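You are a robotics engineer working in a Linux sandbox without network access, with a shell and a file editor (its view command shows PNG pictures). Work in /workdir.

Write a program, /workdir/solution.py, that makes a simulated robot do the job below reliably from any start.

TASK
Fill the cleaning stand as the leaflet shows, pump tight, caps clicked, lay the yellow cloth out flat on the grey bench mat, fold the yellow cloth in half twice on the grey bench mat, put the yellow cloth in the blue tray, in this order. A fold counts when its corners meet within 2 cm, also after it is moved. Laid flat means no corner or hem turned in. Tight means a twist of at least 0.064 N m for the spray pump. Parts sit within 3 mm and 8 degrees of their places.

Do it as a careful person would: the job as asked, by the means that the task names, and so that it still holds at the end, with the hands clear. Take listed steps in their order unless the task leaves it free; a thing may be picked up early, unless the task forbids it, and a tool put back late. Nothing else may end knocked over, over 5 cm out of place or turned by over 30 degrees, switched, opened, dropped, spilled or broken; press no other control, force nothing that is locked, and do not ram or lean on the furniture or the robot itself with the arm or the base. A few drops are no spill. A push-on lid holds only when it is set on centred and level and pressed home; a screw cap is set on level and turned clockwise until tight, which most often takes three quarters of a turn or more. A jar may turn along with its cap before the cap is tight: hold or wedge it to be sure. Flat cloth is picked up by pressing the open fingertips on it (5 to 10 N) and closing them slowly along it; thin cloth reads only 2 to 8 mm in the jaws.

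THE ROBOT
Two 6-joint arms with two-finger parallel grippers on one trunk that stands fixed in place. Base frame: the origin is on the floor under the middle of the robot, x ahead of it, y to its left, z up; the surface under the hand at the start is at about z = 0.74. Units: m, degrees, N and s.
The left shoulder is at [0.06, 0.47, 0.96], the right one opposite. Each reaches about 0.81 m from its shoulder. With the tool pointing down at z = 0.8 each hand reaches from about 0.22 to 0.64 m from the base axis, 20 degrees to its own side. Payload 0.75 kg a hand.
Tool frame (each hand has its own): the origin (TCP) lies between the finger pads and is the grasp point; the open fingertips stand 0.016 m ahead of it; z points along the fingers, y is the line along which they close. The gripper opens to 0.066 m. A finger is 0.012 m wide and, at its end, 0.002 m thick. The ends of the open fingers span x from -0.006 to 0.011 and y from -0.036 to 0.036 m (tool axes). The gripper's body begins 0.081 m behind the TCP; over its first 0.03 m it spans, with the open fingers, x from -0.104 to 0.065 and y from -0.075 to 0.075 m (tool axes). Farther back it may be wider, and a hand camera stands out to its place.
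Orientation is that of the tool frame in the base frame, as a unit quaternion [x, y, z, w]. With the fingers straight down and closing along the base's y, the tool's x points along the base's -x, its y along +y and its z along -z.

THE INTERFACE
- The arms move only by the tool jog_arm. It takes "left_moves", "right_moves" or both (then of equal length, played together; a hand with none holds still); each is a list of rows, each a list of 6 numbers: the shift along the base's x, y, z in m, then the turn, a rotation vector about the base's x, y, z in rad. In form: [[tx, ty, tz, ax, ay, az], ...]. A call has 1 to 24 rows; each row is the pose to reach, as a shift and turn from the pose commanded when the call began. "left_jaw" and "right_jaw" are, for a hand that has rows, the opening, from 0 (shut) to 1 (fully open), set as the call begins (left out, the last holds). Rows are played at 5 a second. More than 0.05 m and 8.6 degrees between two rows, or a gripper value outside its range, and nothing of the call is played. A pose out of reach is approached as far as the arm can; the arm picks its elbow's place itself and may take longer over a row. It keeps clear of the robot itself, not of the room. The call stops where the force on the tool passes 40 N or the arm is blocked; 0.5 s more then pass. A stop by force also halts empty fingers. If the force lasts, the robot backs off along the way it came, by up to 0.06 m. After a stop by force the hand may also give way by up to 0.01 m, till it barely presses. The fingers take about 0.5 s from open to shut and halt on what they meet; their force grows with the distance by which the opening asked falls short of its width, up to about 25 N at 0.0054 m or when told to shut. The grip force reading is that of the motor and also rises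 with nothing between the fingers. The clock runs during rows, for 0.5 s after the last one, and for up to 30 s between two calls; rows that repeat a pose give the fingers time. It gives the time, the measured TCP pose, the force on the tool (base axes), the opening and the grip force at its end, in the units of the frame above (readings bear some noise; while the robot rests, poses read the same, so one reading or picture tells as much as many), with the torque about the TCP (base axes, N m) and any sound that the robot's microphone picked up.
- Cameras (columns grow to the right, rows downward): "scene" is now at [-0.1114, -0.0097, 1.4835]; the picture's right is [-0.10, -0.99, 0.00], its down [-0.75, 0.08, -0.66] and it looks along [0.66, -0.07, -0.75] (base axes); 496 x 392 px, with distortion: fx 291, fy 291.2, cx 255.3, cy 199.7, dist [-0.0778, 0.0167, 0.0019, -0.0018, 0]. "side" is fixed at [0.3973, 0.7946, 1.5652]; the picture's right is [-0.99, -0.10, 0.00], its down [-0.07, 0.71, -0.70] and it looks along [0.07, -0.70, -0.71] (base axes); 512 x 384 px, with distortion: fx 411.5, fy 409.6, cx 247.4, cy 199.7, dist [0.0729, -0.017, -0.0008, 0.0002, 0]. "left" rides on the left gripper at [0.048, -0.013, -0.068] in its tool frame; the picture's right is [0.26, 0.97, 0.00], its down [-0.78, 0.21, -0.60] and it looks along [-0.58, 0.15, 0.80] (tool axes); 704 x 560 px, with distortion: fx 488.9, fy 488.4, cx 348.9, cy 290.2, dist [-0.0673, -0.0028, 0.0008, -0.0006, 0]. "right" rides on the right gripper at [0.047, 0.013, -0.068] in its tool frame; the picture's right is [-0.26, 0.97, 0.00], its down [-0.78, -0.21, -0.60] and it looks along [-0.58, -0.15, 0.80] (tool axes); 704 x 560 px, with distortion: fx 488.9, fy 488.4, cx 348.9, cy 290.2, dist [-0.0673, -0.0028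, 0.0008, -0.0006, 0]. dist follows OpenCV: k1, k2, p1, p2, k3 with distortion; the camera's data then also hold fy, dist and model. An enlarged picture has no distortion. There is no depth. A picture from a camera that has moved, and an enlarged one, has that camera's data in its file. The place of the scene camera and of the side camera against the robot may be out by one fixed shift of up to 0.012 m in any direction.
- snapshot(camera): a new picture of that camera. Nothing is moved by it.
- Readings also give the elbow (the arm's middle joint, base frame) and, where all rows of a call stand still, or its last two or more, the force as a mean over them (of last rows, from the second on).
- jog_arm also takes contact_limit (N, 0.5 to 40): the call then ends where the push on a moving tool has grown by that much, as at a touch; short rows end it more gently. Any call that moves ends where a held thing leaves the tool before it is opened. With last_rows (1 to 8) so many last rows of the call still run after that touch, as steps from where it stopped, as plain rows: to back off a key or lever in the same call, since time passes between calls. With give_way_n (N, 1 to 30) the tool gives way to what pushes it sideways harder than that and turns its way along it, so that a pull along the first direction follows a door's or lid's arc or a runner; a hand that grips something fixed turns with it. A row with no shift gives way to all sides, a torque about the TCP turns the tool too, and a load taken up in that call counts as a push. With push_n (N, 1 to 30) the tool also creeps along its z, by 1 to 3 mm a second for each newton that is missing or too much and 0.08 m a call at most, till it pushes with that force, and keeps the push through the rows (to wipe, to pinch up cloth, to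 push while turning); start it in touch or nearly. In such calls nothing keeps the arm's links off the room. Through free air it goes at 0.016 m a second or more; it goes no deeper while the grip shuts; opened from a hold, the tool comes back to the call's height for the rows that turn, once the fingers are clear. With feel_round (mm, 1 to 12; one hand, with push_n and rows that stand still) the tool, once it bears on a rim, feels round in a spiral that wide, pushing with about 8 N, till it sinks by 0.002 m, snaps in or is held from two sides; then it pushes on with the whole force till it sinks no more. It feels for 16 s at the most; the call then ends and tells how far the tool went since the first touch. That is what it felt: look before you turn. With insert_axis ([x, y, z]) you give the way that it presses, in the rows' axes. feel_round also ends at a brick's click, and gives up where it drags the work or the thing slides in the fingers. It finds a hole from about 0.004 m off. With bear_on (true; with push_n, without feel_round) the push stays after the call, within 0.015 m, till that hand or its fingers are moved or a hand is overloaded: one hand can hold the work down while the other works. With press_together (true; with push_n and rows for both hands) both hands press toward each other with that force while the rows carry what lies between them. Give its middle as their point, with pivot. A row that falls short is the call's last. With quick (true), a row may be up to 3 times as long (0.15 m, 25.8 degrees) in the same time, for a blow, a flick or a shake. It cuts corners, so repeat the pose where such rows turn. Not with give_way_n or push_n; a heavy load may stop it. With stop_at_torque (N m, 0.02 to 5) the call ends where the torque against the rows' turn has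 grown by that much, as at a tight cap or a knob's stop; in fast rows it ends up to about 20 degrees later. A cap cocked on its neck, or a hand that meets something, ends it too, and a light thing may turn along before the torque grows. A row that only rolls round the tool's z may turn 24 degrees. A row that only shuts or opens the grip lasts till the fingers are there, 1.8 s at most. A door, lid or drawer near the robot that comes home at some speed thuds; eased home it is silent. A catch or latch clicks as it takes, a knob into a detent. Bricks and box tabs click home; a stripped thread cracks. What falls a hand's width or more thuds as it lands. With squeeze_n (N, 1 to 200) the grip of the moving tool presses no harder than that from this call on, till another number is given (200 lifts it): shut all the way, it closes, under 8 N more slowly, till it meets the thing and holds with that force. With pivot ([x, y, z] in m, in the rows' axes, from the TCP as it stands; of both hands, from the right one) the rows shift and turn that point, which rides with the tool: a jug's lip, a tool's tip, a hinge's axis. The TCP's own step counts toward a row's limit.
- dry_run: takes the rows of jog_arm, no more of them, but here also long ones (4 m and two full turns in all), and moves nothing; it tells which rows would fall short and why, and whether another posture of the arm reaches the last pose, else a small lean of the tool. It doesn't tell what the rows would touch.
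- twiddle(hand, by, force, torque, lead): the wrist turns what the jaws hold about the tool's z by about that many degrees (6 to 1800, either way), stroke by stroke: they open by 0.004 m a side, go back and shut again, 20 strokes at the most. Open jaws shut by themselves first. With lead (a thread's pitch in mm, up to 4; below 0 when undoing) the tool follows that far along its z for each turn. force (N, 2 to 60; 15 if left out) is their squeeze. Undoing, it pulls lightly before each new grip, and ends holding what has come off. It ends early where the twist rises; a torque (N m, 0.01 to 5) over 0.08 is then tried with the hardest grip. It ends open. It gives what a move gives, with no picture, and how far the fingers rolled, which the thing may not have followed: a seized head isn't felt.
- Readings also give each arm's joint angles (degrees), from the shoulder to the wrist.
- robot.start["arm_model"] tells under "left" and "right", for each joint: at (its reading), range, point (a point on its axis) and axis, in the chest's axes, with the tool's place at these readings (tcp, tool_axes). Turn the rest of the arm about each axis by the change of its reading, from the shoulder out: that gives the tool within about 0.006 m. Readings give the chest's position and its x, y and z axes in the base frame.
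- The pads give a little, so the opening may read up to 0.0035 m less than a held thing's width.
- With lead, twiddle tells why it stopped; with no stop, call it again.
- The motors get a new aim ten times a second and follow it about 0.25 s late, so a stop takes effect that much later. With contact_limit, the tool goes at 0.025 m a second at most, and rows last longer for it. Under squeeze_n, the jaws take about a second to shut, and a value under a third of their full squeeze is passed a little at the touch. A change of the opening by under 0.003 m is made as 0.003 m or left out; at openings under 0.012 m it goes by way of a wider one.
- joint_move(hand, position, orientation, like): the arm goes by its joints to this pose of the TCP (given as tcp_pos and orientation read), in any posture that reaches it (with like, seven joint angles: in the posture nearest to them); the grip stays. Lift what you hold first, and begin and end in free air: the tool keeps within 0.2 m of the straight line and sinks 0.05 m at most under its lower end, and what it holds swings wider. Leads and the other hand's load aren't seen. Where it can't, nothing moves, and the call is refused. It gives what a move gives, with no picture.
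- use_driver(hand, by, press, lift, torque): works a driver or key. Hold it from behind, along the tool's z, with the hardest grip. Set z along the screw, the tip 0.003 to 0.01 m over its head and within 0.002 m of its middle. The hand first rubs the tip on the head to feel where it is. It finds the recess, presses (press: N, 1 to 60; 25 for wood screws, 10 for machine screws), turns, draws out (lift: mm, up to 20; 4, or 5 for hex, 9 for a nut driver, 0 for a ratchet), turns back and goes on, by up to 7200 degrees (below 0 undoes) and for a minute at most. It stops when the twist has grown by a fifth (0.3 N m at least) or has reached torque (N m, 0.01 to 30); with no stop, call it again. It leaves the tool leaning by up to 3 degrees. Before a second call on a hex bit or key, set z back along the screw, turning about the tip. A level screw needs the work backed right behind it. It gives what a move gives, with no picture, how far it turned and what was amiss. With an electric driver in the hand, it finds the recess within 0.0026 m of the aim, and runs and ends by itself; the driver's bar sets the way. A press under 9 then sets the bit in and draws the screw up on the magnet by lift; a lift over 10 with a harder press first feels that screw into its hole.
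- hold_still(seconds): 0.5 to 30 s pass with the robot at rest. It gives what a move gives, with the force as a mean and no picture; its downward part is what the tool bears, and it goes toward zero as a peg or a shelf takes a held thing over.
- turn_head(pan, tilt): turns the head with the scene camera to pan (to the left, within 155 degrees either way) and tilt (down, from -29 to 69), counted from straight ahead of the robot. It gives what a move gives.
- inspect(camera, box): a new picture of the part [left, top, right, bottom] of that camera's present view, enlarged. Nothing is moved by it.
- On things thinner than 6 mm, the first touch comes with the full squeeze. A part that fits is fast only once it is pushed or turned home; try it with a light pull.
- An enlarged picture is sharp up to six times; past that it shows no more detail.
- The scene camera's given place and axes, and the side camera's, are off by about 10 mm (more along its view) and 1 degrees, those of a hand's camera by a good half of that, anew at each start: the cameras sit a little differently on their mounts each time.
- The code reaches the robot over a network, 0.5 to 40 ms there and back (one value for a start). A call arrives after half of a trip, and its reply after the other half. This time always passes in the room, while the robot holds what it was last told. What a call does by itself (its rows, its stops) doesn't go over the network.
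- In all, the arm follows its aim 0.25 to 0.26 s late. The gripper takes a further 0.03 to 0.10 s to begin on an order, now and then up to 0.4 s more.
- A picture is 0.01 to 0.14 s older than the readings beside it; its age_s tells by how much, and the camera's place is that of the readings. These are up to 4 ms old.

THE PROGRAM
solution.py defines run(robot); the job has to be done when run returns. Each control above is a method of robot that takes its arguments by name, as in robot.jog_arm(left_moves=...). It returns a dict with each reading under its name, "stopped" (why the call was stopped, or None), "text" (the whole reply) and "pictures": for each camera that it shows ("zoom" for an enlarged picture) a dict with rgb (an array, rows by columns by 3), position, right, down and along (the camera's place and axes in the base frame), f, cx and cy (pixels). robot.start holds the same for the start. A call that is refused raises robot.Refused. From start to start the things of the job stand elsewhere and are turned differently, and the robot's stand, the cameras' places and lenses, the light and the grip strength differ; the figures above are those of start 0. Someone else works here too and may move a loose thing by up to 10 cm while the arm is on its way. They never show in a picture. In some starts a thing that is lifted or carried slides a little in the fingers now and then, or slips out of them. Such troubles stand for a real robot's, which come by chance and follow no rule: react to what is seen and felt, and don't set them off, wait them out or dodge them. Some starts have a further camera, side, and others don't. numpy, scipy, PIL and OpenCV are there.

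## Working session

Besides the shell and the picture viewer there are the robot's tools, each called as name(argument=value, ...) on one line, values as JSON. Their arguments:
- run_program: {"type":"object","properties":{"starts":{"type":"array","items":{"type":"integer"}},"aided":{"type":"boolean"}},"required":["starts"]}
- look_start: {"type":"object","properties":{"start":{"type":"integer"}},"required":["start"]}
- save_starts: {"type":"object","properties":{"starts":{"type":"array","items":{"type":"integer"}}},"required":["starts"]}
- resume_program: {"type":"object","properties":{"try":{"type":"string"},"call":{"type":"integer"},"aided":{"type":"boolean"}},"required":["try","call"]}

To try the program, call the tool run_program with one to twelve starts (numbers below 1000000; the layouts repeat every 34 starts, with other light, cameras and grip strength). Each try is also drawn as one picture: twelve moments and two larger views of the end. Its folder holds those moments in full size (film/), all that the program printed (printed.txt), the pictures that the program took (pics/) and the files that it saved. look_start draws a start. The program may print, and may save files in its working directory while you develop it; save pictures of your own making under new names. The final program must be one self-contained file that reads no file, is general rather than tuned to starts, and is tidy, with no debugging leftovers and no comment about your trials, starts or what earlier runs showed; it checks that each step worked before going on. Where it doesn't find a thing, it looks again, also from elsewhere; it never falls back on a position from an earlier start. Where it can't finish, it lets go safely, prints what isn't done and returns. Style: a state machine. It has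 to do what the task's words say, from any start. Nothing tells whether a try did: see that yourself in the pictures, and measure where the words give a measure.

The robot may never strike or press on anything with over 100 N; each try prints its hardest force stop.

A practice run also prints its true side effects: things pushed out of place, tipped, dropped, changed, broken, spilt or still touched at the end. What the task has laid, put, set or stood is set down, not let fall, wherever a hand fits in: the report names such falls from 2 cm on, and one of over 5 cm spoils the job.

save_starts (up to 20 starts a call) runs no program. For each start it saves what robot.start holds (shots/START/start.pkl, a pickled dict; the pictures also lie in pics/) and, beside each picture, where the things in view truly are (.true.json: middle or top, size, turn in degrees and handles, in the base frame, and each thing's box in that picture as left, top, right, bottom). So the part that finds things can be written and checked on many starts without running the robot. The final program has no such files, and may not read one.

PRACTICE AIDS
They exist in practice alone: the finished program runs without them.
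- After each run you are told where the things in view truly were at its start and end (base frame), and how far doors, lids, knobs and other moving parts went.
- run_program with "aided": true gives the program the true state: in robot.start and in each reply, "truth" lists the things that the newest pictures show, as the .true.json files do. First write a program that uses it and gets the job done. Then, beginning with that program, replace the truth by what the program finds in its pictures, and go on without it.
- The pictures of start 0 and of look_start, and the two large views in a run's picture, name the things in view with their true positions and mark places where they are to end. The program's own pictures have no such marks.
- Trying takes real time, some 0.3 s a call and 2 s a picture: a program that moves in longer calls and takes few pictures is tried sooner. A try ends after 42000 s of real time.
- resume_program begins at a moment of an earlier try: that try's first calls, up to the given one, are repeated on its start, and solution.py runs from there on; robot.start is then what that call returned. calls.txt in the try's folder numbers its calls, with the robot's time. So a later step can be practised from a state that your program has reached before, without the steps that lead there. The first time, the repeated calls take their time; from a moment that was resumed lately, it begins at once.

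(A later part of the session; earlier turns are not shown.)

View /tmp/m1.png

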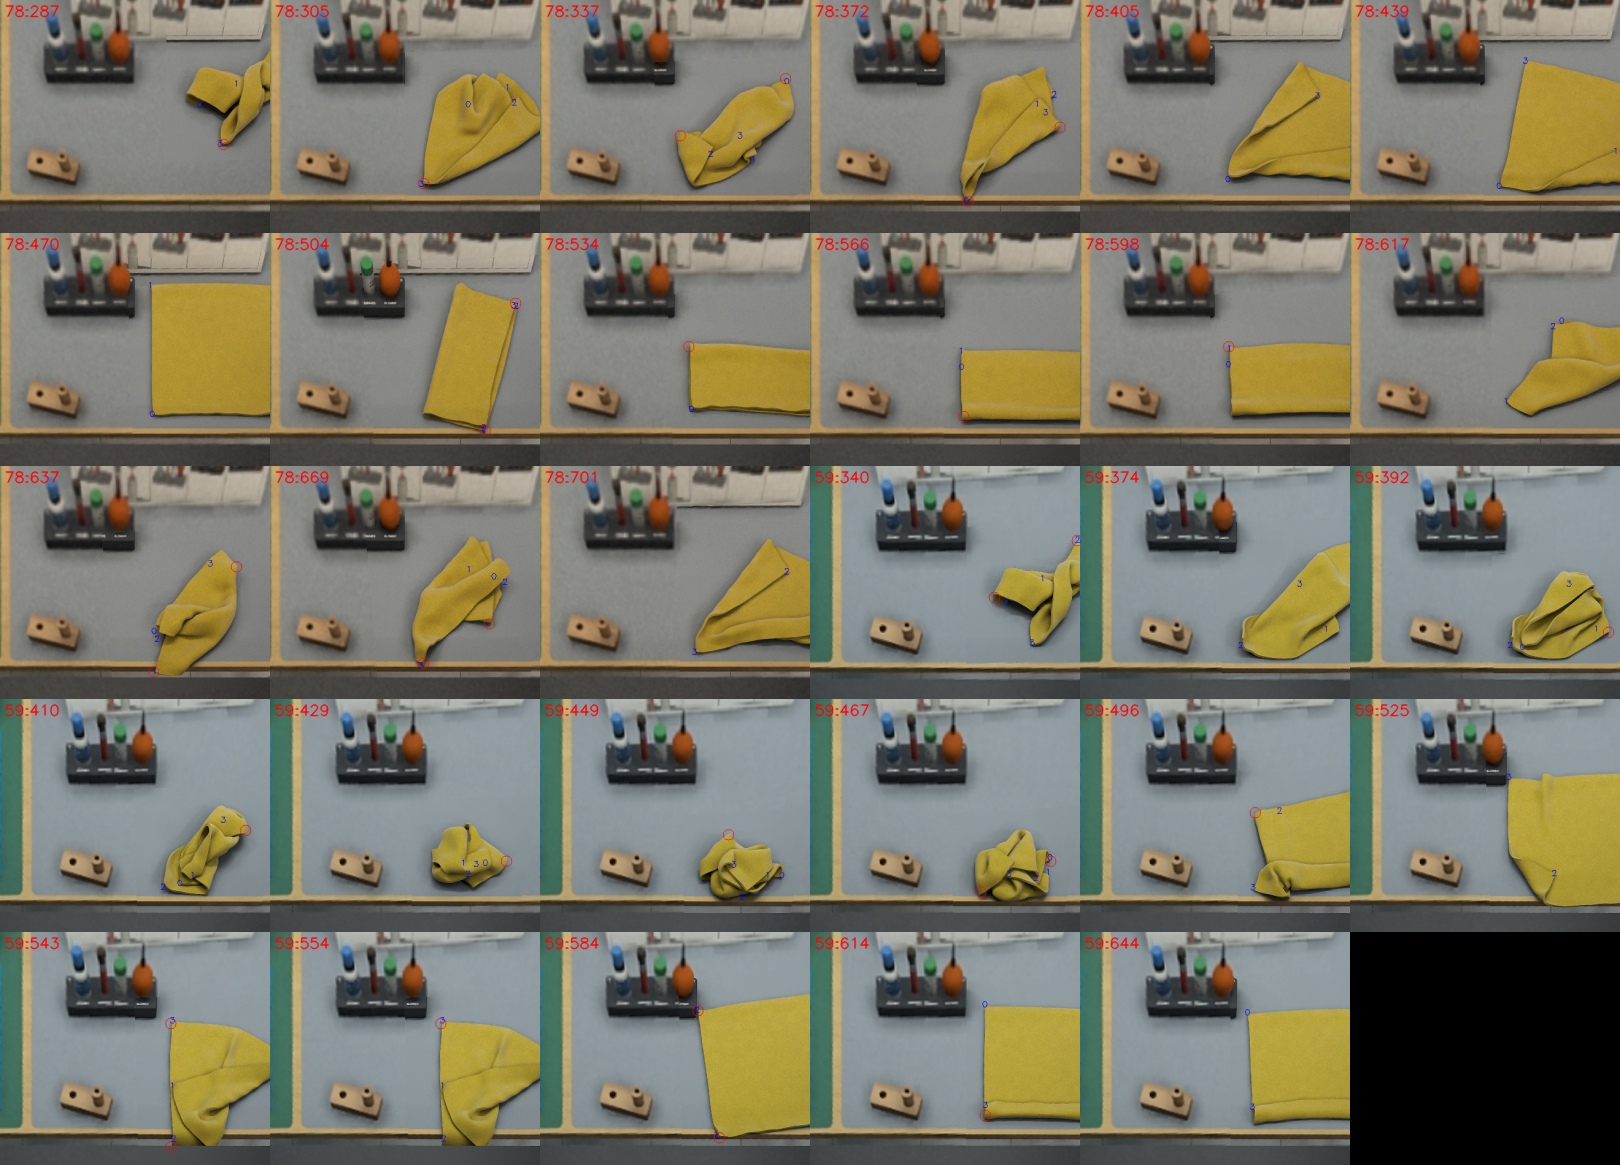

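View /tmp/m.png

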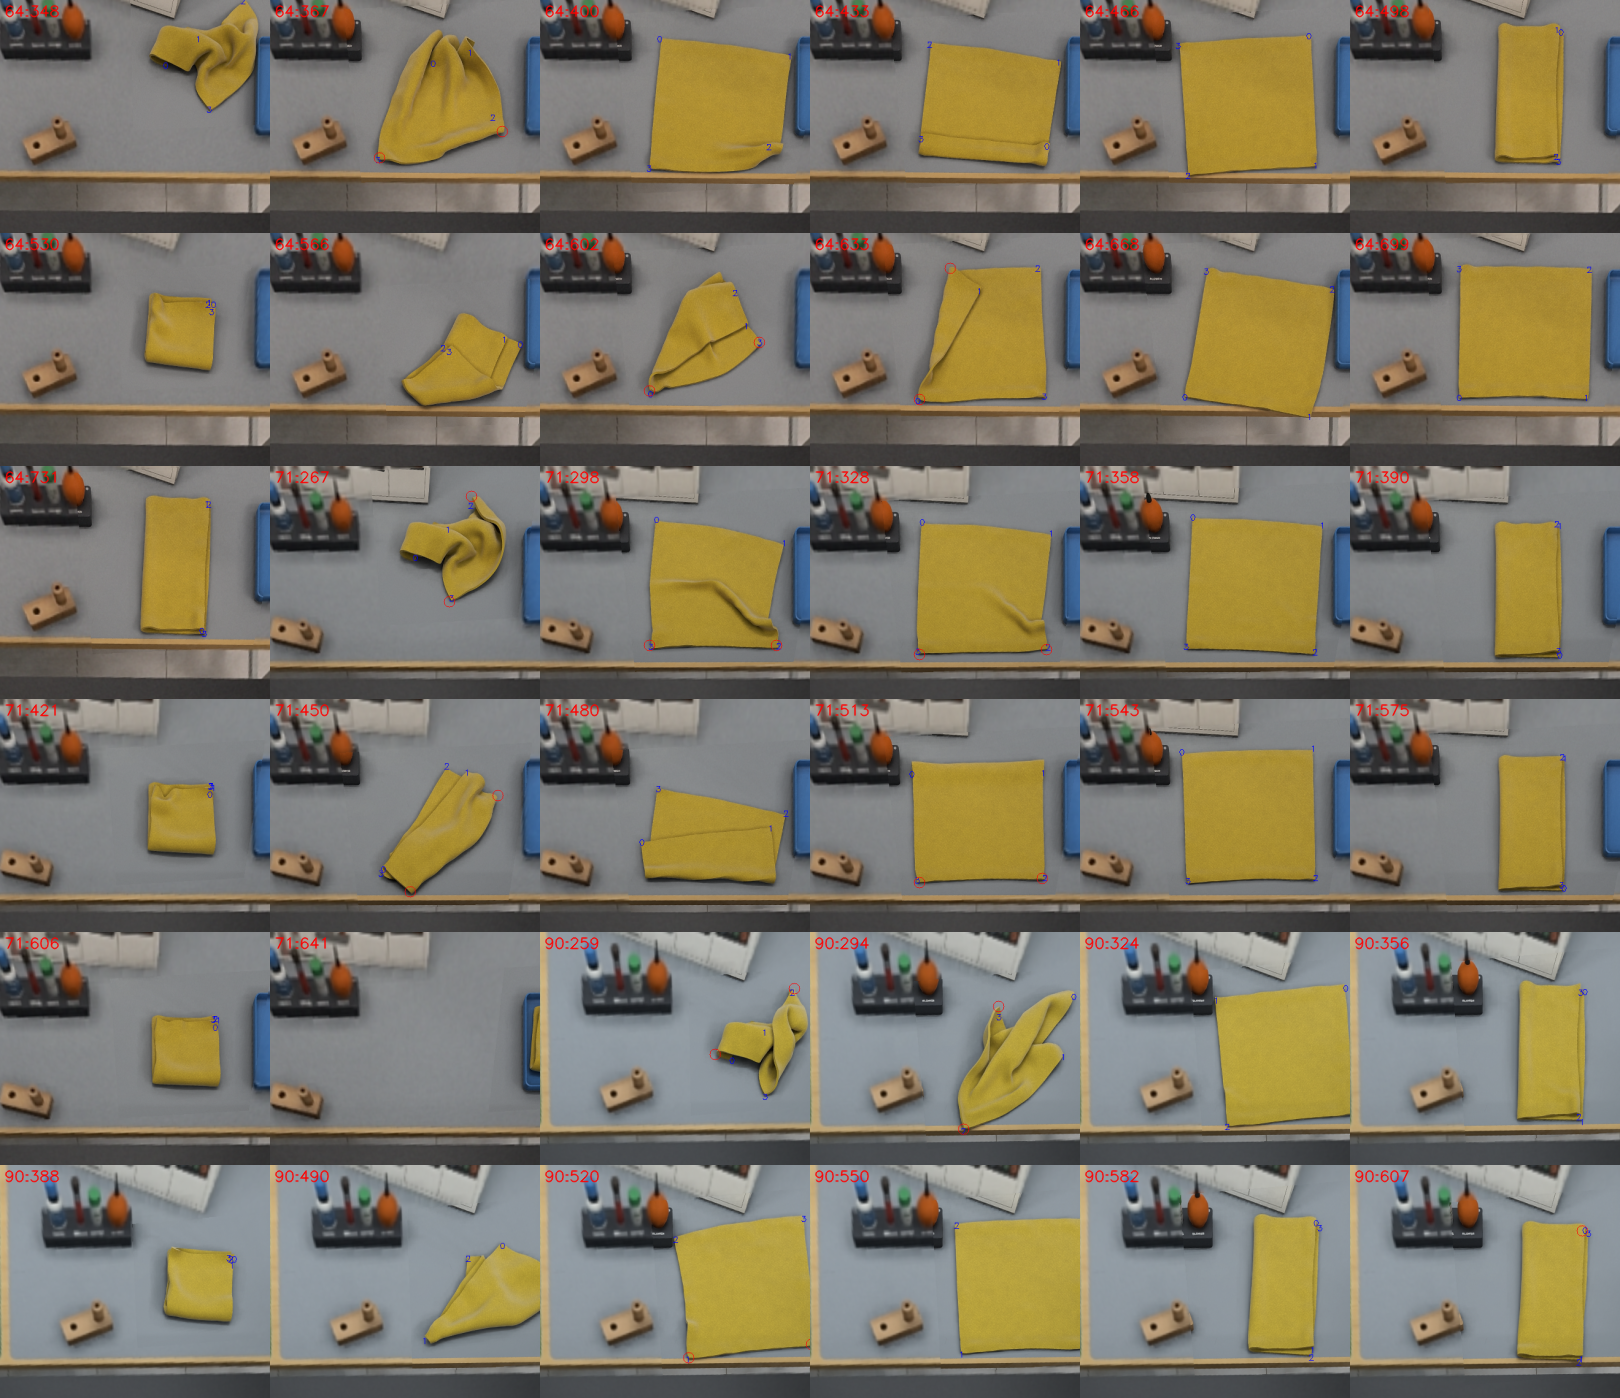

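```bash
cd /workdir/dev; cat > t_stow.py <<'EOF'
"""t_stow.py RUN..: the four corners before and after the stow, in the stack's frame (way of fold 2, open side)"""
from t_ev import *
import re
for run in sys.argv[1:]:
  for d in sorted(glob.glob(f'/workdir/runs/{run}_start*')):
    E=events(d)
    for k,e in enumerate(E):
        if e['tag']!='stack up': continue
        try: R=Run(d.split('/')[-1])
        except Exception: continue
        j0=[x for x in E[:k] if x['tag']=='judge'][-1]; j1=[x for x in E[k:] if x['tag']=='judge']
        if not j1: continue
        j1=j1[0]; C0=j0['C']; o=np.argsort(C0[:,2]); out=[]
        for j in (j0,j1):
            O=Outline(masked(R,j['n']),4); q=O.quad(); C=j['C']; i=length((q-C.mean(0))[:,:2]).argmin()
            (cx,cy),(w,h),a=cv2.minAreaRect(O.points[:,:2].astype(np.float32)); diag=unit(at_height(C.mean(0)-[cx,cy,0],0))
            ax=[heading((a+90*m)*DEG) for m in range(4)]; way=max(ax,key=lambda v:v@(rot_z(45*DEG)@diag)); F=np.array([way,np.cross(way,UP)])*1e3
            out.append(((C[o]-C[o[0]])@F.T,spread(C),C[o,2]*1e3-740,np.sort([w,h])*1e3))
        tk=[x for x in E[:k] if x['tag']=='taken'][-1]; sd=[x for x in E[k:] if x['tag']=='stack down']
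        print(d[14:],j1['n'],'before TIO',out[0][0][1:].ravel(),'%.0f'%out[0][1],'after',out[1][0][1:].ravel(),'%.0f'%out[1][1],'change',(out[1][0]-out[0][0])[1:].ravel(),'z',out[1][2],'size',out[0][3],out[1][3],'w %.1f'%(tk['w']['right']*1e3),'z taken',(tk['C'][o,2]-tk['tips']['right'][0][2])*1e3)
EOF
python3 t_stow.py 017 018 019 020 021 024 2>&1 | cut -c1-260
```

```text
017_start102 406 before TIO [  9.  -8.  -7.  -3. -18. -11.] 27 after [ 17.  -2.  -4.   2. -13.  -5.] 30 change [8. 6. 3. 5. 5. 6.] z [ 7. 15. 28. 33.] size [141. 152.] [157. 158.] w 8.3 z taken [ 4. 22. 23. 19.]
017_start192 540 before TIO [  4.  -7.   4. -11.  -5. -16.] 17 after [  8.   0.   9.  -6.  -2. -10.] 15 change [4. 8. 5. 5. 3. 6.] z [ 7. 12. 20. 31.] size [149. 158.] [148. 166.] w 8.6 z taken [-1.  4. 23. 27.]
017_start78 490 before TIO [  9.  -2.  15. -17.   7. -22.] 23 after [ 14.   2.  22. -11.  15. -14.] 24 change [5. 4. 6. 6. 8. 7.] z [ 7. 17. 22. 31.] size [148. 161.] [152. 166.] w 8.0 z taken [ 2. 17. 24. 27.]
017_start83 420 before TIO [  4.  -2.   6. -16. -21. -22.] 31 after [ 10.  -3.   7. -19. -19. -24.] 36 change [ 6. -0.  1. -4.  2. -2.] z [ 7. 11. 30. 28.] size [150. 157.] [160. 162.] w 9.6 z taken [ 2.  8. 28.  9.]
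021_start39 630 before TIO [ -1.  -5. -93.  32. -97.  37.] 105 after [  -2.   -9. -241.   -8. -280.   17.] 280 change [  -1.   -4. -148.  -39. -183.  -20.] z [ 9. 16.  3.  3.] size [178. 180.] [141. 285.] w 4.7 z taken [ -3.   4. -16.  -9.]
021_start66 636 before TIO [   4.   -5.  -84.  -13. -112.  -10.] 115 after [   1.   -1. -289.   18. -282.   17.] 290 change [  -3.    5. -204.   31. -170.   27.] z [11. 17.  8.  3.] size [152. 188.] [150. 285.] w 4.4 z taken [  5.  22. -15. -15.]
024_start46 621 before TIO [  3. -14.  -0. -11.  -9.  -6.] 15 after [  1. -14.  -1. -11. -10.  -1.] 17 change [-2.  0. -1.  0. -1.  5.] z [ 7. 12. 21. 30.] size [141. 160.] [148. 164.] w 8.9 z taken [ 1.  3. 15. 38.]
024_start50 714 before TIO [ 7. -5. -2. -7. -8. -9.] 16 after [  9.  -4.  -0. -11.  -8. -11.] 19 change [ 2.  2.  2. -4.  0. -3.] z [11. 20. 26. 37.] size [143. 158.] [147. 163.] w 8.7 z taken [ 8. 21. 21. 23.]
024_start71 641 before TIO [  2.  -7.   1. -10. -17.  -6.] 19 after [ 12.  -3.   6.  -4. -10.   3.] 22 change [10.  4.  5.  6.  7.  9.] z [ 7. 12. 26. 33.] size [147. 153.] [151. 159.] w 8.7 z taken [ 5.  8. 29. 26.]
```

```bash
cd /workdir/dev; cat > t_lay.py <<'EOF'
"""t_lay.py RUN..: two-corner lays: flipped or not, what became of the held corners"""
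from t_ev import *
rows=[]
for run in sys.argv[1:]:
  for d in sorted(glob.glob(f'/workdir/runs/{run}_start*')):
    E=events(d)
    for k,e in enumerate(E):
        if e['tag']!='laid': continue
        j0=[x for x in E[:k] if x['tag']=='judge'][-1]; tk=[x for x in E[:k] if x['tag']=='taken'][-1]; j1=[x for x in E[k:] if x['tag']=='judge']
        if not j1 or 'C' not in e: continue
        j1=j1[0]; T=np.array([e['tips'][h][0] for h in HANDS]); T0=np.array([tk['tips'][h][0] for h in HANDS])
        H=[int(length(e['C']-t).argmin()) for t in T]; D=[length(e['C'][i]-t)*1e3 for i,t in zip(H,T)]
        if (H[0]-H[1])%2==0 or max(D)>50: continue
        al=unit(at_height(T0[1]-T0[0],0)); flip=np.cross(UP,al)@(j0['C'].mean(0)-T0.mean(0))<0
        rest=[i for i in range(4) if i not in H]; C=j1['C']; far=C[rest][np.argsort(-C[rest][:,1])]
        sk=[abs(tk['tips'][h][1][:,1]@al) for h in HANDS]; lean=[-e['tips'][h][1][0,2] for h in HANDS]
        rows.append((flip,'%s:%d'%(d[14:].replace('start',''),j1['n']),'FLIP' if flip else 'same','skewgrip',np.degrees(np.arcsin(sk)),'bodyahead',np.degrees(lean),'tipz',T[:,2]*1e3-740,'held c-tip xz',((e['C'][H]-T)[:,[0,2]]*1e3).ravel(),'-> x',(C[H]-T)[:,0]*1e3,'z',C[H,2]*1e3-740,'sides',length(C[H]-far)*1e3,'skew %.0f'%(wrap(bearing(far[0]-far[1])-np.pi/2)/DEG)))
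for r in sorted(rows,key=lambda r:r[0]): print(*r[1:])
EOF
python3 t_lay.py 020 021 024 2>&1 | cut -c1-220
```

```text
021_112:410 same skewgrip [ 5. 18.] bodyahead [0. 0.] tipz [14. 16.] held c-tip xz [ -8. -11.  29.  -8.] -> x [-39.  38.] z [10.  9.] sides [294. 146.] skew -15
021_39:482 same skewgrip [43. 11.] bodyahead [ 0. -0.] tipz [13. 15.] held c-tip xz [-16.  -3.   2.  30.] -> x [-14. -51.] z [ 9. -3.] sides [266. 282.] skew -4
021_39:528 same skewgrip [ 4. 52.] bodyahead [-0.  0.] tipz [14. 13.] held c-tip xz [  2.  14. -15. -10.] -> x [-25. -16.] z [7. 3.] sides [260. 294.] skew 8
021_50:272 same skewgrip [29. 11.] bodyahead [-0. -0.] tipz [15. 17.] held c-tip xz [  3.   6.   8. -14.] -> x [-27. -26.] z [3. 3.] sides [295. 289.] skew -1
021_50:402 same skewgrip [9. 0.] bodyahead [ 0. -1.] tipz [17. 16.] held c-tip xz [-3. 22. -4. -6.] -> x [-42. -18.] z [4. 3.] sides [275. 276.] skew 4
021_50:428 same skewgrip [1. 9.] bodyahead [-0. -0.] tipz [15. 16.] held c-tip xz [ -5.  -2. -17. -13.] -> x [-40. -29.] z [3. 3.] sides [289. 288.] skew -0
021_50:454 same skewgrip [6. 5.] bodyahead [-0. -0.] tipz [15. 17.] held c-tip xz [ -4.   1. -32. -14.] -> x [-43. -35.] z [3. 3.] sides [292. 247.] skew -11
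021_50:501 same skewgrip [7. 8.] bodyahead [-0. -0.] tipz [15. 15.] held c-tip xz [ -3.   1.  13. -13.] -> x [-40.  14.] z [3. 3.] sides [293. 248.] skew 0
021_50:533 same skewgrip [15. 24.] bodyahead [-0. -0.] tipz [14. 15.] held c-tip xz [ -1.  -2.  -0. -13.] -> x [-41.  -2.] z [3. 3.] sides [289. 216.] skew -8
021_66:528 same skewgrip [32. 48.] bodyahead [-0. -0.] tipz [15. 15.] held c-tip xz [ 7.  9.  6. -5.] -> x [-27. -28.] z [6. 3.] sides [294. 290.] skew -1
021_87:496 same skewgrip [34. 10.] bodyahead [-0. -0.] tipz [16. 13.] held c-tip xz [ 20.  -5.  26. -10.] -> x [13. 31.] z [16.  6.] sides [210. 204.] skew 3
021_87:557 same skewgrip [47.  0.] bodyahead [-0. -0.] tipz [17. 14.] held c-tip xz [-20.  -1.  -3.  33.] -> x [-21. -42.] z [11.  7.] sides [291. 295.] skew -3
021_91:535 same skewgrip [63.  1.] bodyahead [0. 0.] tipz [11. 13.] held c-tip xz [-17.  -3.  -8.  -2.] -> x [-28. -35.] z [3. 3.] sides [290. 295.] skew -0
024_42:371 same skewgrip [ 2. 51.] bodyahead [-0. -0.] tipz [15. 13.] held c-tip xz [-1.  3. -4. -2.] -> x [-40. -20.] z [8. 3.] sides [279. 272.] skew 86
024_42:646 same skewgrip [ 4. 47.] bodyahead [-0.  0.] tipz [14. 12.] held c-tip xz [ 10. -12. -15.  -3.] -> x [ 14. -28.] z [3. 4.] sides [179. 295.] skew 17
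024_42:677 same skewgrip [0. 3.] bodyahead [-0. -0.] tipz [14. 13.] held c-tip xz [  1. -12.  -5.  -2.] -> x [  6. -32.] z [3. 3.] sides [179. 294.] skew 17
024_46:300 same skewgrip [23. 57.] bodyahead [-0.  0.] tipz [14. 15.] held c-tip xz [ 7.  7. 11. -9.] -> x [-25. -32.] z [6. 3.] sides [293. 289.] skew -2
024_50:315 same skewgrip [31.  2.] bodyahead [ 0. -0.] tipz [15. 15.] held c-tip xz [ 0.  9.  2. -3.] -> x [-35. -24.] z [6. 5.] sides [292. 285.] skew 1
024_50:620 same skewgrip [2. 2.] bodyahead [ 0. -0.] tipz [14. 15.] held c-tip xz [-6.  7. -2. 23.] -> x [-41. -41.] z [3. 5.] sides [294. 293.] skew -0
024_59:644 same skewgrip [6. 2.] bodyahead [-0. -0.] tipz [14. 15.] held c-tip xz [ 6. 12.  5. -7.] -> x [-0. 16.] z [9. 8.] sides [216. 210.] skew 2
024_62:351 same skewgrip [25. 27.] bodyahead [-0. -0.] tipz [16. 14.] held c-tip xz [26. -5. 11. -1.] -> x [ 19. -42.] z [10.  3.] sides [197. 286.] skew 8
024_62:534 same skewgrip [32. 15.] bodyahead [-0. -0.] tipz [16. 13.] held c-tip xz [-8. -3.  3. -1.] -> x [-27. -32.] z [5. 5.] sides [297. 293.] skew -2
024_64:400 same skewgrip [27.  4.] bodyahead [-0.  0.] tipz [15. 14.] held c-tip xz [  2.   5.   4. -12.] -> x [-41.   7.] z [5. 3.] sides [296. 212.] skew -8
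024_64:633 same skewgrip [ 5. 22.] bodyahead [-0.  0.] tipz [14. 12.] held c-tip xz [-12.   6.   1.  11.] -> x [-41. -29.] z [12.  8.] sides [287. 293.] skew 21
024_64:699 same skewgrip [0. 1.] bodyahead [-0. -1.] tipz [15. 16.] held c-tip xz [-5.  3. -3.  3.] -> x [-34. -36.] z [3. 5.] sides [295. 293.] skew -0
024_71:298 same skewgrip [ 8. 12.] bodyahead [-0. -0.] tipz [17. 13.] held c-tip xz [  6. -10.   4.  19.] -> x [-27. -26.] z [3. 3.] sides [289. 235.] skew -10
024_71:328 same skewgrip [4. 3.] bodyahead [-0.  0.] tipz [16. 14.] held c-tip xz [-0.  8. -1.  0.] -> x [-37. -29.] z [4. 3.] sides [295. 260.] skew -5
024_71:358 same skewgrip [0. 6.] bodyahead [-0.  0.] tipz [15. 14.] held c-tip xz [2. 1. 3. 0.] -> x [-26. -40.] z [3. 3.] sides [295. 291.] skew -3
024_71:543 same skewgrip [5. 1.] bodyahead [-0.  0.] tipz [15. 14.] held c-tip xz [-1.  2.  1. -2.] -> x [-30. -24.] z [3. 3.] sides [295. 296.] skew 2
024_78:405 same skewgrip [29.  3.] bodyahead [ 0. -0.] tipz [14. 15.] held c-tip xz [-6. 13. 44. -7.] -> x [-22.  45.] z [19.  8.] sides [279. 140.] skew 3
024_78:439 same skewgrip [16.  0.] bodyahead [-0. -0.] tipz [15. 13.] held c-tip xz [-19.  -9.  34.  -5.] -> x [-37.  40.] z [4. 8.] sides [292. 145.] skew -16
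024_90:550 same skewgrip [2. 1.] bodyahead [-0. -0.] tipz [13. 13.] held c-tip xz [-6.  4. -9. -1.] -> x [-41. -33.] z [4. 3.] sides [294. 293.] skew 1
021_112:441 FLIP skewgrip [ 5. 13.] bodyahead [-0. -0.] tipz [15. 14.] held c-tip xz [-1. 28.  8. -5.] -> x [-31. -36.] z [ 8. 12.] sides [296. 291.] skew -2
021_87:525 FLIP skewgrip [85.  3.] bodyahead [-0. -0.] tipz [16. 13.] held c-tip xz [ 8. -6. -2.  2.] -> x [-73. -37.] z [ 6. 12.] sides [297. 295.] skew 6
021_91:474 FLIP skewgrip [25. 86.] bodyahead [-0. -1.] tipz [12. 17.] held c-tip xz [-11.   4.  19.  -8.] -> x [-2. 21.] z [22.  9.] sides [254. 115.] skew -23
021_91:505 FLIP skewgrip [46. 24.] bodyahead [-0.  0.] tipz [14. 14.] held c-tip xz [-9. -4.  5.  6.] -> x [-66. -47.] z [13.  4.] sides [294. 280.] skew 1
024_42:340 FLIP skewgrip [ 3. 10.] bodyahead [-0. -0.] tipz [15. 15.] held c-tip xz [ 3. 16. -3. 15.] -> x [-47. -46.] z [9. 7.] sides [273. 273.] skew 82
024_42:433 FLIP skewgrip [56.  3.] bodyahead [-0. -1.] tipz [18. 17.] held c-tip xz [ -4.  -1.  21. -12.] -> x [10. 37.] z [25. 19.] sides [194. 209.] skew -78
024_42:463 FLIP skewgrip [35. 76.] bodyahead [-0.  0.] tipz [17. 13.] held c-tip xz [-6. -6.  9. -3.] -> x [4. 6.] z [20. 10.] sides [243. 201.] skew -8
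024_42:492 FLIP skewgrip [ 2. 58.] bodyahead [-0. -0.] tipz [16. 13.] held c-tip xz [-5. 26.  9. -8.] -> x [-44. -65.] z [3. 3.] sides [276. 293.] skew -1
024_42:521 FLIP skewgrip [ 3. 54.] bodyahead [-0.  0.] tipz [14. 13.] held c-tip xz [ 2.  3. 12. -4.] -> x [  4. -49.] z [11. 30.] sides [226. 245.] skew -7
024_42:548 FLIP skewgrip [32. 86.] bodyahead [-0. -0.] tipz [15. 14.] held c-tip xz [-10.  30.   7.  -9.] -> x [-55. -77.] z [3. 5.] sides [280. 295.] skew -1
024_42:616 FLIP skewgrip [33. 34.] bodyahead [-0. -0.] tipz [16. 14.] held c-tip xz [ 25. -13.   3.  -2.] -> x [ 23. -49.] z [3. 3.] sides [187. 292.] skew 8
024_46:491 FLIP skewgrip [ 3. 75.] bodyahead [ 0. -0.] tipz [14. 14.] held c-tip xz [  4.   1.   9. -10.] -> x [-30. -79.] z [13.  4.] sides [291. 292.] skew -10
024_46:522 FLIP skewgrip [18.  7.] bodyahead [-0.  0.] tipz [15. 13.] held c-tip xz [ 2. -4.  6. 10.] -> x [-40. -29.] z [11. 10.] sides [292. 295.] skew 2
024_50:560 FLIP skewgrip [80. 46.] bodyahead [-0. -0.] tipz [15. 15.] held c-tip xz [-1. 20. -1. -2.] -> x [ 8. -0.] z [22.  8.] sides [219. 238.] skew 2
024_50:590 FLIP skewgrip [77. 16.] bodyahead [ 0. -0.] tipz [16. 17.] held c-tip xz [ 3. -4. -3.  1.] -> x [-85. -33.] z [ 5. 10.] sides [289. 294.] skew 12
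024_59:496 FLIP skewgrip [32. 40.] bodyahead [-0.  0.] tipz [29. 15.] held c-tip xz [-28.  26.   6.  -8.] -> x [-18.  -1.] z [3. 9.] sides [186. 195.] skew 16
024_59:525 FLIP skewgrip [13.  3.] bodyahead [6. 3.] tipz [15. 14.] held c-tip xz [35. -1.  6. 25.] -> x [ 37. -29.] z [12.  2.] sides [243. 297.] skew 2
024_59:584 FLIP skewgrip [58. 11.] bodyahead [-0. -0.] tipz [15. 13.] held c-tip xz [ 7. -7. 10. -4.] -> x [-60. -24.] z [12.  6.] sides [291. 293.] skew 8
024_59:614 FLIP skewgrip [42. 76.] bodyahead [-0.  0.] tipz [14. 14.] held c-tip xz [ 1. -3. 19. -2.] -> x [16. 20.] z [ 8. 11.] sides [230. 210.] skew -2
024_62:381 FLIP skewgrip [85.  2.] bodyahead [-0. -0.] tipz [16. 14.] held c-tip xz [10. 25.  3.  1.] -> x [-52. -35.] z [ 3. 15.] sides [244. 292.] skew 13
024_62:410 FLIP skewgrip [67.  8.] bodyahead [-0. -0.] tipz [16. 14.] held c-tip xz [-7.  5.  1.  2.] -> x [-79. -30.] z [9. 5.] sides [290. 297.] skew 11
024_62:442 FLIP skewgrip [33. 60.] bodyahead [-0. -0.] tipz [15. 14.] held c-tip xz [ 4. -4. 13. -1.] -> x [24. 11.] z [ 9. 24.] sides [224. 205.] skew -7
024_62:473 FLIP skewgrip [76.  2.] bodyahead [-0. -0.] tipz [17. 14.] held c-tip xz [14. -1.  2. 18.] -> x [-66. -29.] z [5. 5.] sides [241. 298.] skew 19
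024_62:504 FLIP skewgrip [15. 29.] bodyahead [-0. -0.] tipz [16. 13.] held c-tip xz [ 6.  1. -1.  1.] -> x [-60. -28.] z [13.  9.] sides [292. 294.] skew 6
024_64:433 FLIP skewgrip [ 0. 60.] bodyahead [-0. -0.] tipz [14. 17.] held c-tip xz [ -1.  13.   6. -14.] -> x [27.  7.] z [20. 15.] sides [216. 194.] skew -8
024_64:466 FLIP skewgrip [75.  1.] bodyahead [0. 0.] tipz [17. 13.] held c-tip xz [10. 13.  1. 14.] -> x [-56. -34.] z [3. 7.] sides [297. 295.] skew 4
024_71:513 FLIP skewgrip [14.  2.] bodyahead [-0. -0.] tipz [14. 13.] held c-tip xz [ 2. 20.  1.  8.] -> x [-28. -23.] z [3. 3.] sides [242. 240.] skew 1
024_78:470 FLIP skewgrip [ 5. 14.] bodyahead [-0. -0.] tipz [15. 15.] held c-tip xz [-0. 21.  7. -1.] -> x [-28. -28.] z [ 5. 14.] sides [295. 291.] skew -1
024_78:534 FLIP skewgrip [78. 10.] bodyahead [-0.  0.] tipz [15. 15.] held c-tip xz [-4. -6. -0. -1.] -> x [-15. -30.] z [3. 3.] sides [11. 18.] skew -2
024_90:324 FLIP skewgrip [29.  8.] bodyahead [ 0. -0.] tipz [12. 15.] held c-tip xz [-13.  17.  -5.  28.] -> x [-53. -31.] z [3. 7.] sides [290. 295.] skew 5
024_90:520 FLIP skewgrip [4. 4.] bodyahead [0. 0.] tipz [14. 13.] held c-tip xz [-2. 26. -6.  8.] -> x [-53. -28.] z [5. 3.] sides [276. 297.] skew 9
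```

```bash
cd /workdir/dev; cat > t_p2.py <<'EOF'
"""t_p2.py RUN..: the right hand's pinch for the second fold"""
from t_ev import *
import re
for run in sys.argv[1:]:
  for d in sorted(glob.glob(f'/workdir/runs/{run}_start*')):
    E=events(d); R=None
    for k,e in enumerate(E):
        if e['tag']!='corners' or e['folds']!=2: continue
        tk=[x for x in E[k:] if x['tag']=='taken']
        if not tk: continue
        tk=tk[0]; R=R or Run(d.split('/')[-1]); c0=e['C']; seen=e['data']
        o=np.argsort(length((c0-seen[1])[:,:2])); O,I=sorted(o[:2],key=lambda i:c0[i,2])
        al=unit(seen[1]-seen[0]); way=np.cross(UP,al); F=np.array([way,al,UP])*1e3; f=lambda v:F@v
        ns=[n for n in range(e['n'],tk['n']+1)]; W=np.array([R.w[n]['right'] for n in ns]); n0=[n for n in ns if R.w[n]['right']>0.048][-1]
        t=R.tool(n0,'right'); tips=[t.world(FINGERTIP+LEFT*s*R.w[n0]['right']/2) for s in(-1,1)]; tips.sort(key=lambda p:p@way)
        tp=tk['tips']['right'][0]
        print(d[14:],tk['n'],'w %.1f'%(tk['w']['right']*1e3),'I-O',f(c0[I]-c0[O]),'seen-O',f(seen[1]-c0[O])[:2],'outer',f(tips[0]-at_height(seen[1],TABLE)),'inner',f(tips[1]-at_height(seen[1],TABLE)),'tilt %.0f'%(angle_between(t.R[:,2],-UP)/DEG),'Fz %.0f'%R.L[n0][1]['right_contact_force'][2],'O,I-tip',f(tk['C'][O]-tp),f(tk['C'][I]-tp),'widths',W[ns.index(n0):]*1e3,'x %.0f'%(seen[1][0]*1e3))
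EOF
python3 t_p2.py 024 021 017 2>&1 | cut -c1-240
```

```text
024_start46 343 w 6.7 I-O [ 8. -2.  8.] seen-O [-0.  0.] outer [ -3. -25.   4.] inner [ 48. -24.  17.] tilt 33 Fz 7 O,I-tip [-4. 20. -4.] [-6. 19. 25.] widths [52. 34. 16.  7.  7.] x 274
024_start46 567 w 7.0 I-O [ 9. -6.  6.] seen-O [-1.  2.] outer [ -4. -24.   4.] inner [ 47. -24.  17.] tilt 33 Fz 9 O,I-tip [-3. 19. -3.] [-6. 15. 23.] widths [52. 35. 15.  7.  7.] x 271
024_start50 359 w 3.9 I-O [9. 5. 6.] seen-O [2. 5.] outer [ -2. -26.   3.] inner [ 49. -25.  15.] tilt 33 Fz 4 O,I-tip [-5. 17. -2.] [-8. 19. 21.] widths [52. 34. 15.  4.  4.] x 317
024_start50 387 w 6.0 I-O [1. 8. 5.] seen-O [2. 8.] outer [ -4. -23.   3.] inner [ 47. -21.  15.] tilt 33 Fz 10 O,I-tip [-8. 11. 15.] [-10.  16.  27.] widths [53. 35. 15.  6.  6.] x 305
024_start50 663 w 7.2 I-O [13.  2.  8.] seen-O [1. 1.] outer [ -2. -27.   4.] inner [ 49. -25.  17.] tilt 33 Fz 5 O,I-tip [-7. 21. -6.] [-7. 22. 22.] widths [52. 34. 15.  7.  7.] x 320
024_start62 577 w 4.2 I-O [ 8. -3.  7.] seen-O [-3. -1.] outer [ -3. -16.   3.] inner [ 46. -29.  15.] tilt 33 Fz 7 O,I-tip [ 6. 17.  4.] [3. 9. 7.] widths [52. 34. 16.  4.  4.] x 255
024_start64 510 w 6.5 I-O [12. -6.  4.] seen-O [-0.  3.] outer [ -4. -26.   3.] inner [ 48. -25.  16.] tilt 33 Fz 11 O,I-tip [-5. 19.  8.] [-3. 17. 18.] widths [53. 34. 16.  7.  6.] x 329
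024_start64 742 w 5.4 I-O [ 6. -5.  7.] seen-O [0. 2.] outer [ -4. -23.   3.] inner [ 47. -23.  15.] tilt 33 Fz 9 O,I-tip [-6.  9. 15.] [-5. 17. 24.] widths [52. 34. 15.  5.  5.] x 316
024_start71 401 w 7.2 I-O [ 9. -3.  7.] seen-O [-4. -0.] outer [ -2. -18.   3.] inner [ 47. -31.  16.] tilt 33 Fz 10 O,I-tip [ 3. 17. -1.] [ 1. 17. 27.] widths [53. 33. 16.  7.  7.] x 263
024_start71 586 w 7.6 I-O [ 8. -6.  6.] seen-O [-4. -1.] outer [ -3. -17.   4.] inner [ 44. -29.  16.] tilt 33 Fz 10 O,I-tip [ 3. 16. -1.] [ 0. 16. 27.] widths [50. 34. 15.  8.  8.] x 262
024_start90 368 w 7.4 I-O [11. -8.  6.] seen-O [ 5. -1.] outer [ -2. -24.   3.] inner [ 48. -24.  16.] tilt 29 Fz 4 O,I-tip [-15.  20.  -7.] [-12.  19.  23.] widths [52. 32. 16.  8.  7.] x 270
024_start90 593 w 3.9 I-O [16.  2.  8.] seen-O [ 4. -1.] outer [ -4. -17.   3.] inner [ 46. -31.  16.] tilt 33 Fz 12 O,I-tip [-2. 17.  1.] [-3. 23. 14.] widths [53. 34. 16.  8.  4.] x 264
021_start112 491 w 8.6 I-O [ 7. -1. 12.] seen-O [-1.  3.] outer [ -7. -25.   3.] inner [ 49. -24.  10.] tilt 26 Fz 4 O,I-tip [-7. 19. -3.] [-7. 14. 27.] widths [56. 34. 17.  9.  9.  9.  9.] x 277
021_start39 578 w 8.3 I-O [11.  0.  6.] seen-O [-3.  3.] outer [ -3. -27.   6.] inner [ 62. -27.  19.] tilt 32 Fz 13 O,I-tip [-6. 22. -5.] [-6. 21. 17.] widths [66. 42. 17. 10.  8.] x 276
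021_start50 321 w 4.8 I-O [22. -0.  6.] seen-O [2. 1.] outer [ -2. -18.   6.] inner [ 47. -31.  24.] tilt 36 Fz 18 O,I-tip [-2.  2. -7.] [-4. 16. 11.] widths [54. 32. 15.  7.  5.] x 316
Traceback (most recent call last):
  File "/workdir/dev/t_p2.py", line 17, in <module>
    print(d[14:],tk['n'],'w %.1f'%(tk['w']['right']*1e3),'I-O',f(c0[I]-c0[O]),'seen-O',f(seen[1]-c0[O])[:2],'outer',f(tips[0]-at_height(seen[1],TABLE)),'inner',f(tips[1]-at_height(seen[1],TABLE)),'tilt %.0f'%(angle_between(t.R[:,2],-UP)/DEG
                                                                                                                                                                                                                                                
KeyError: 'right_contact_force'
```

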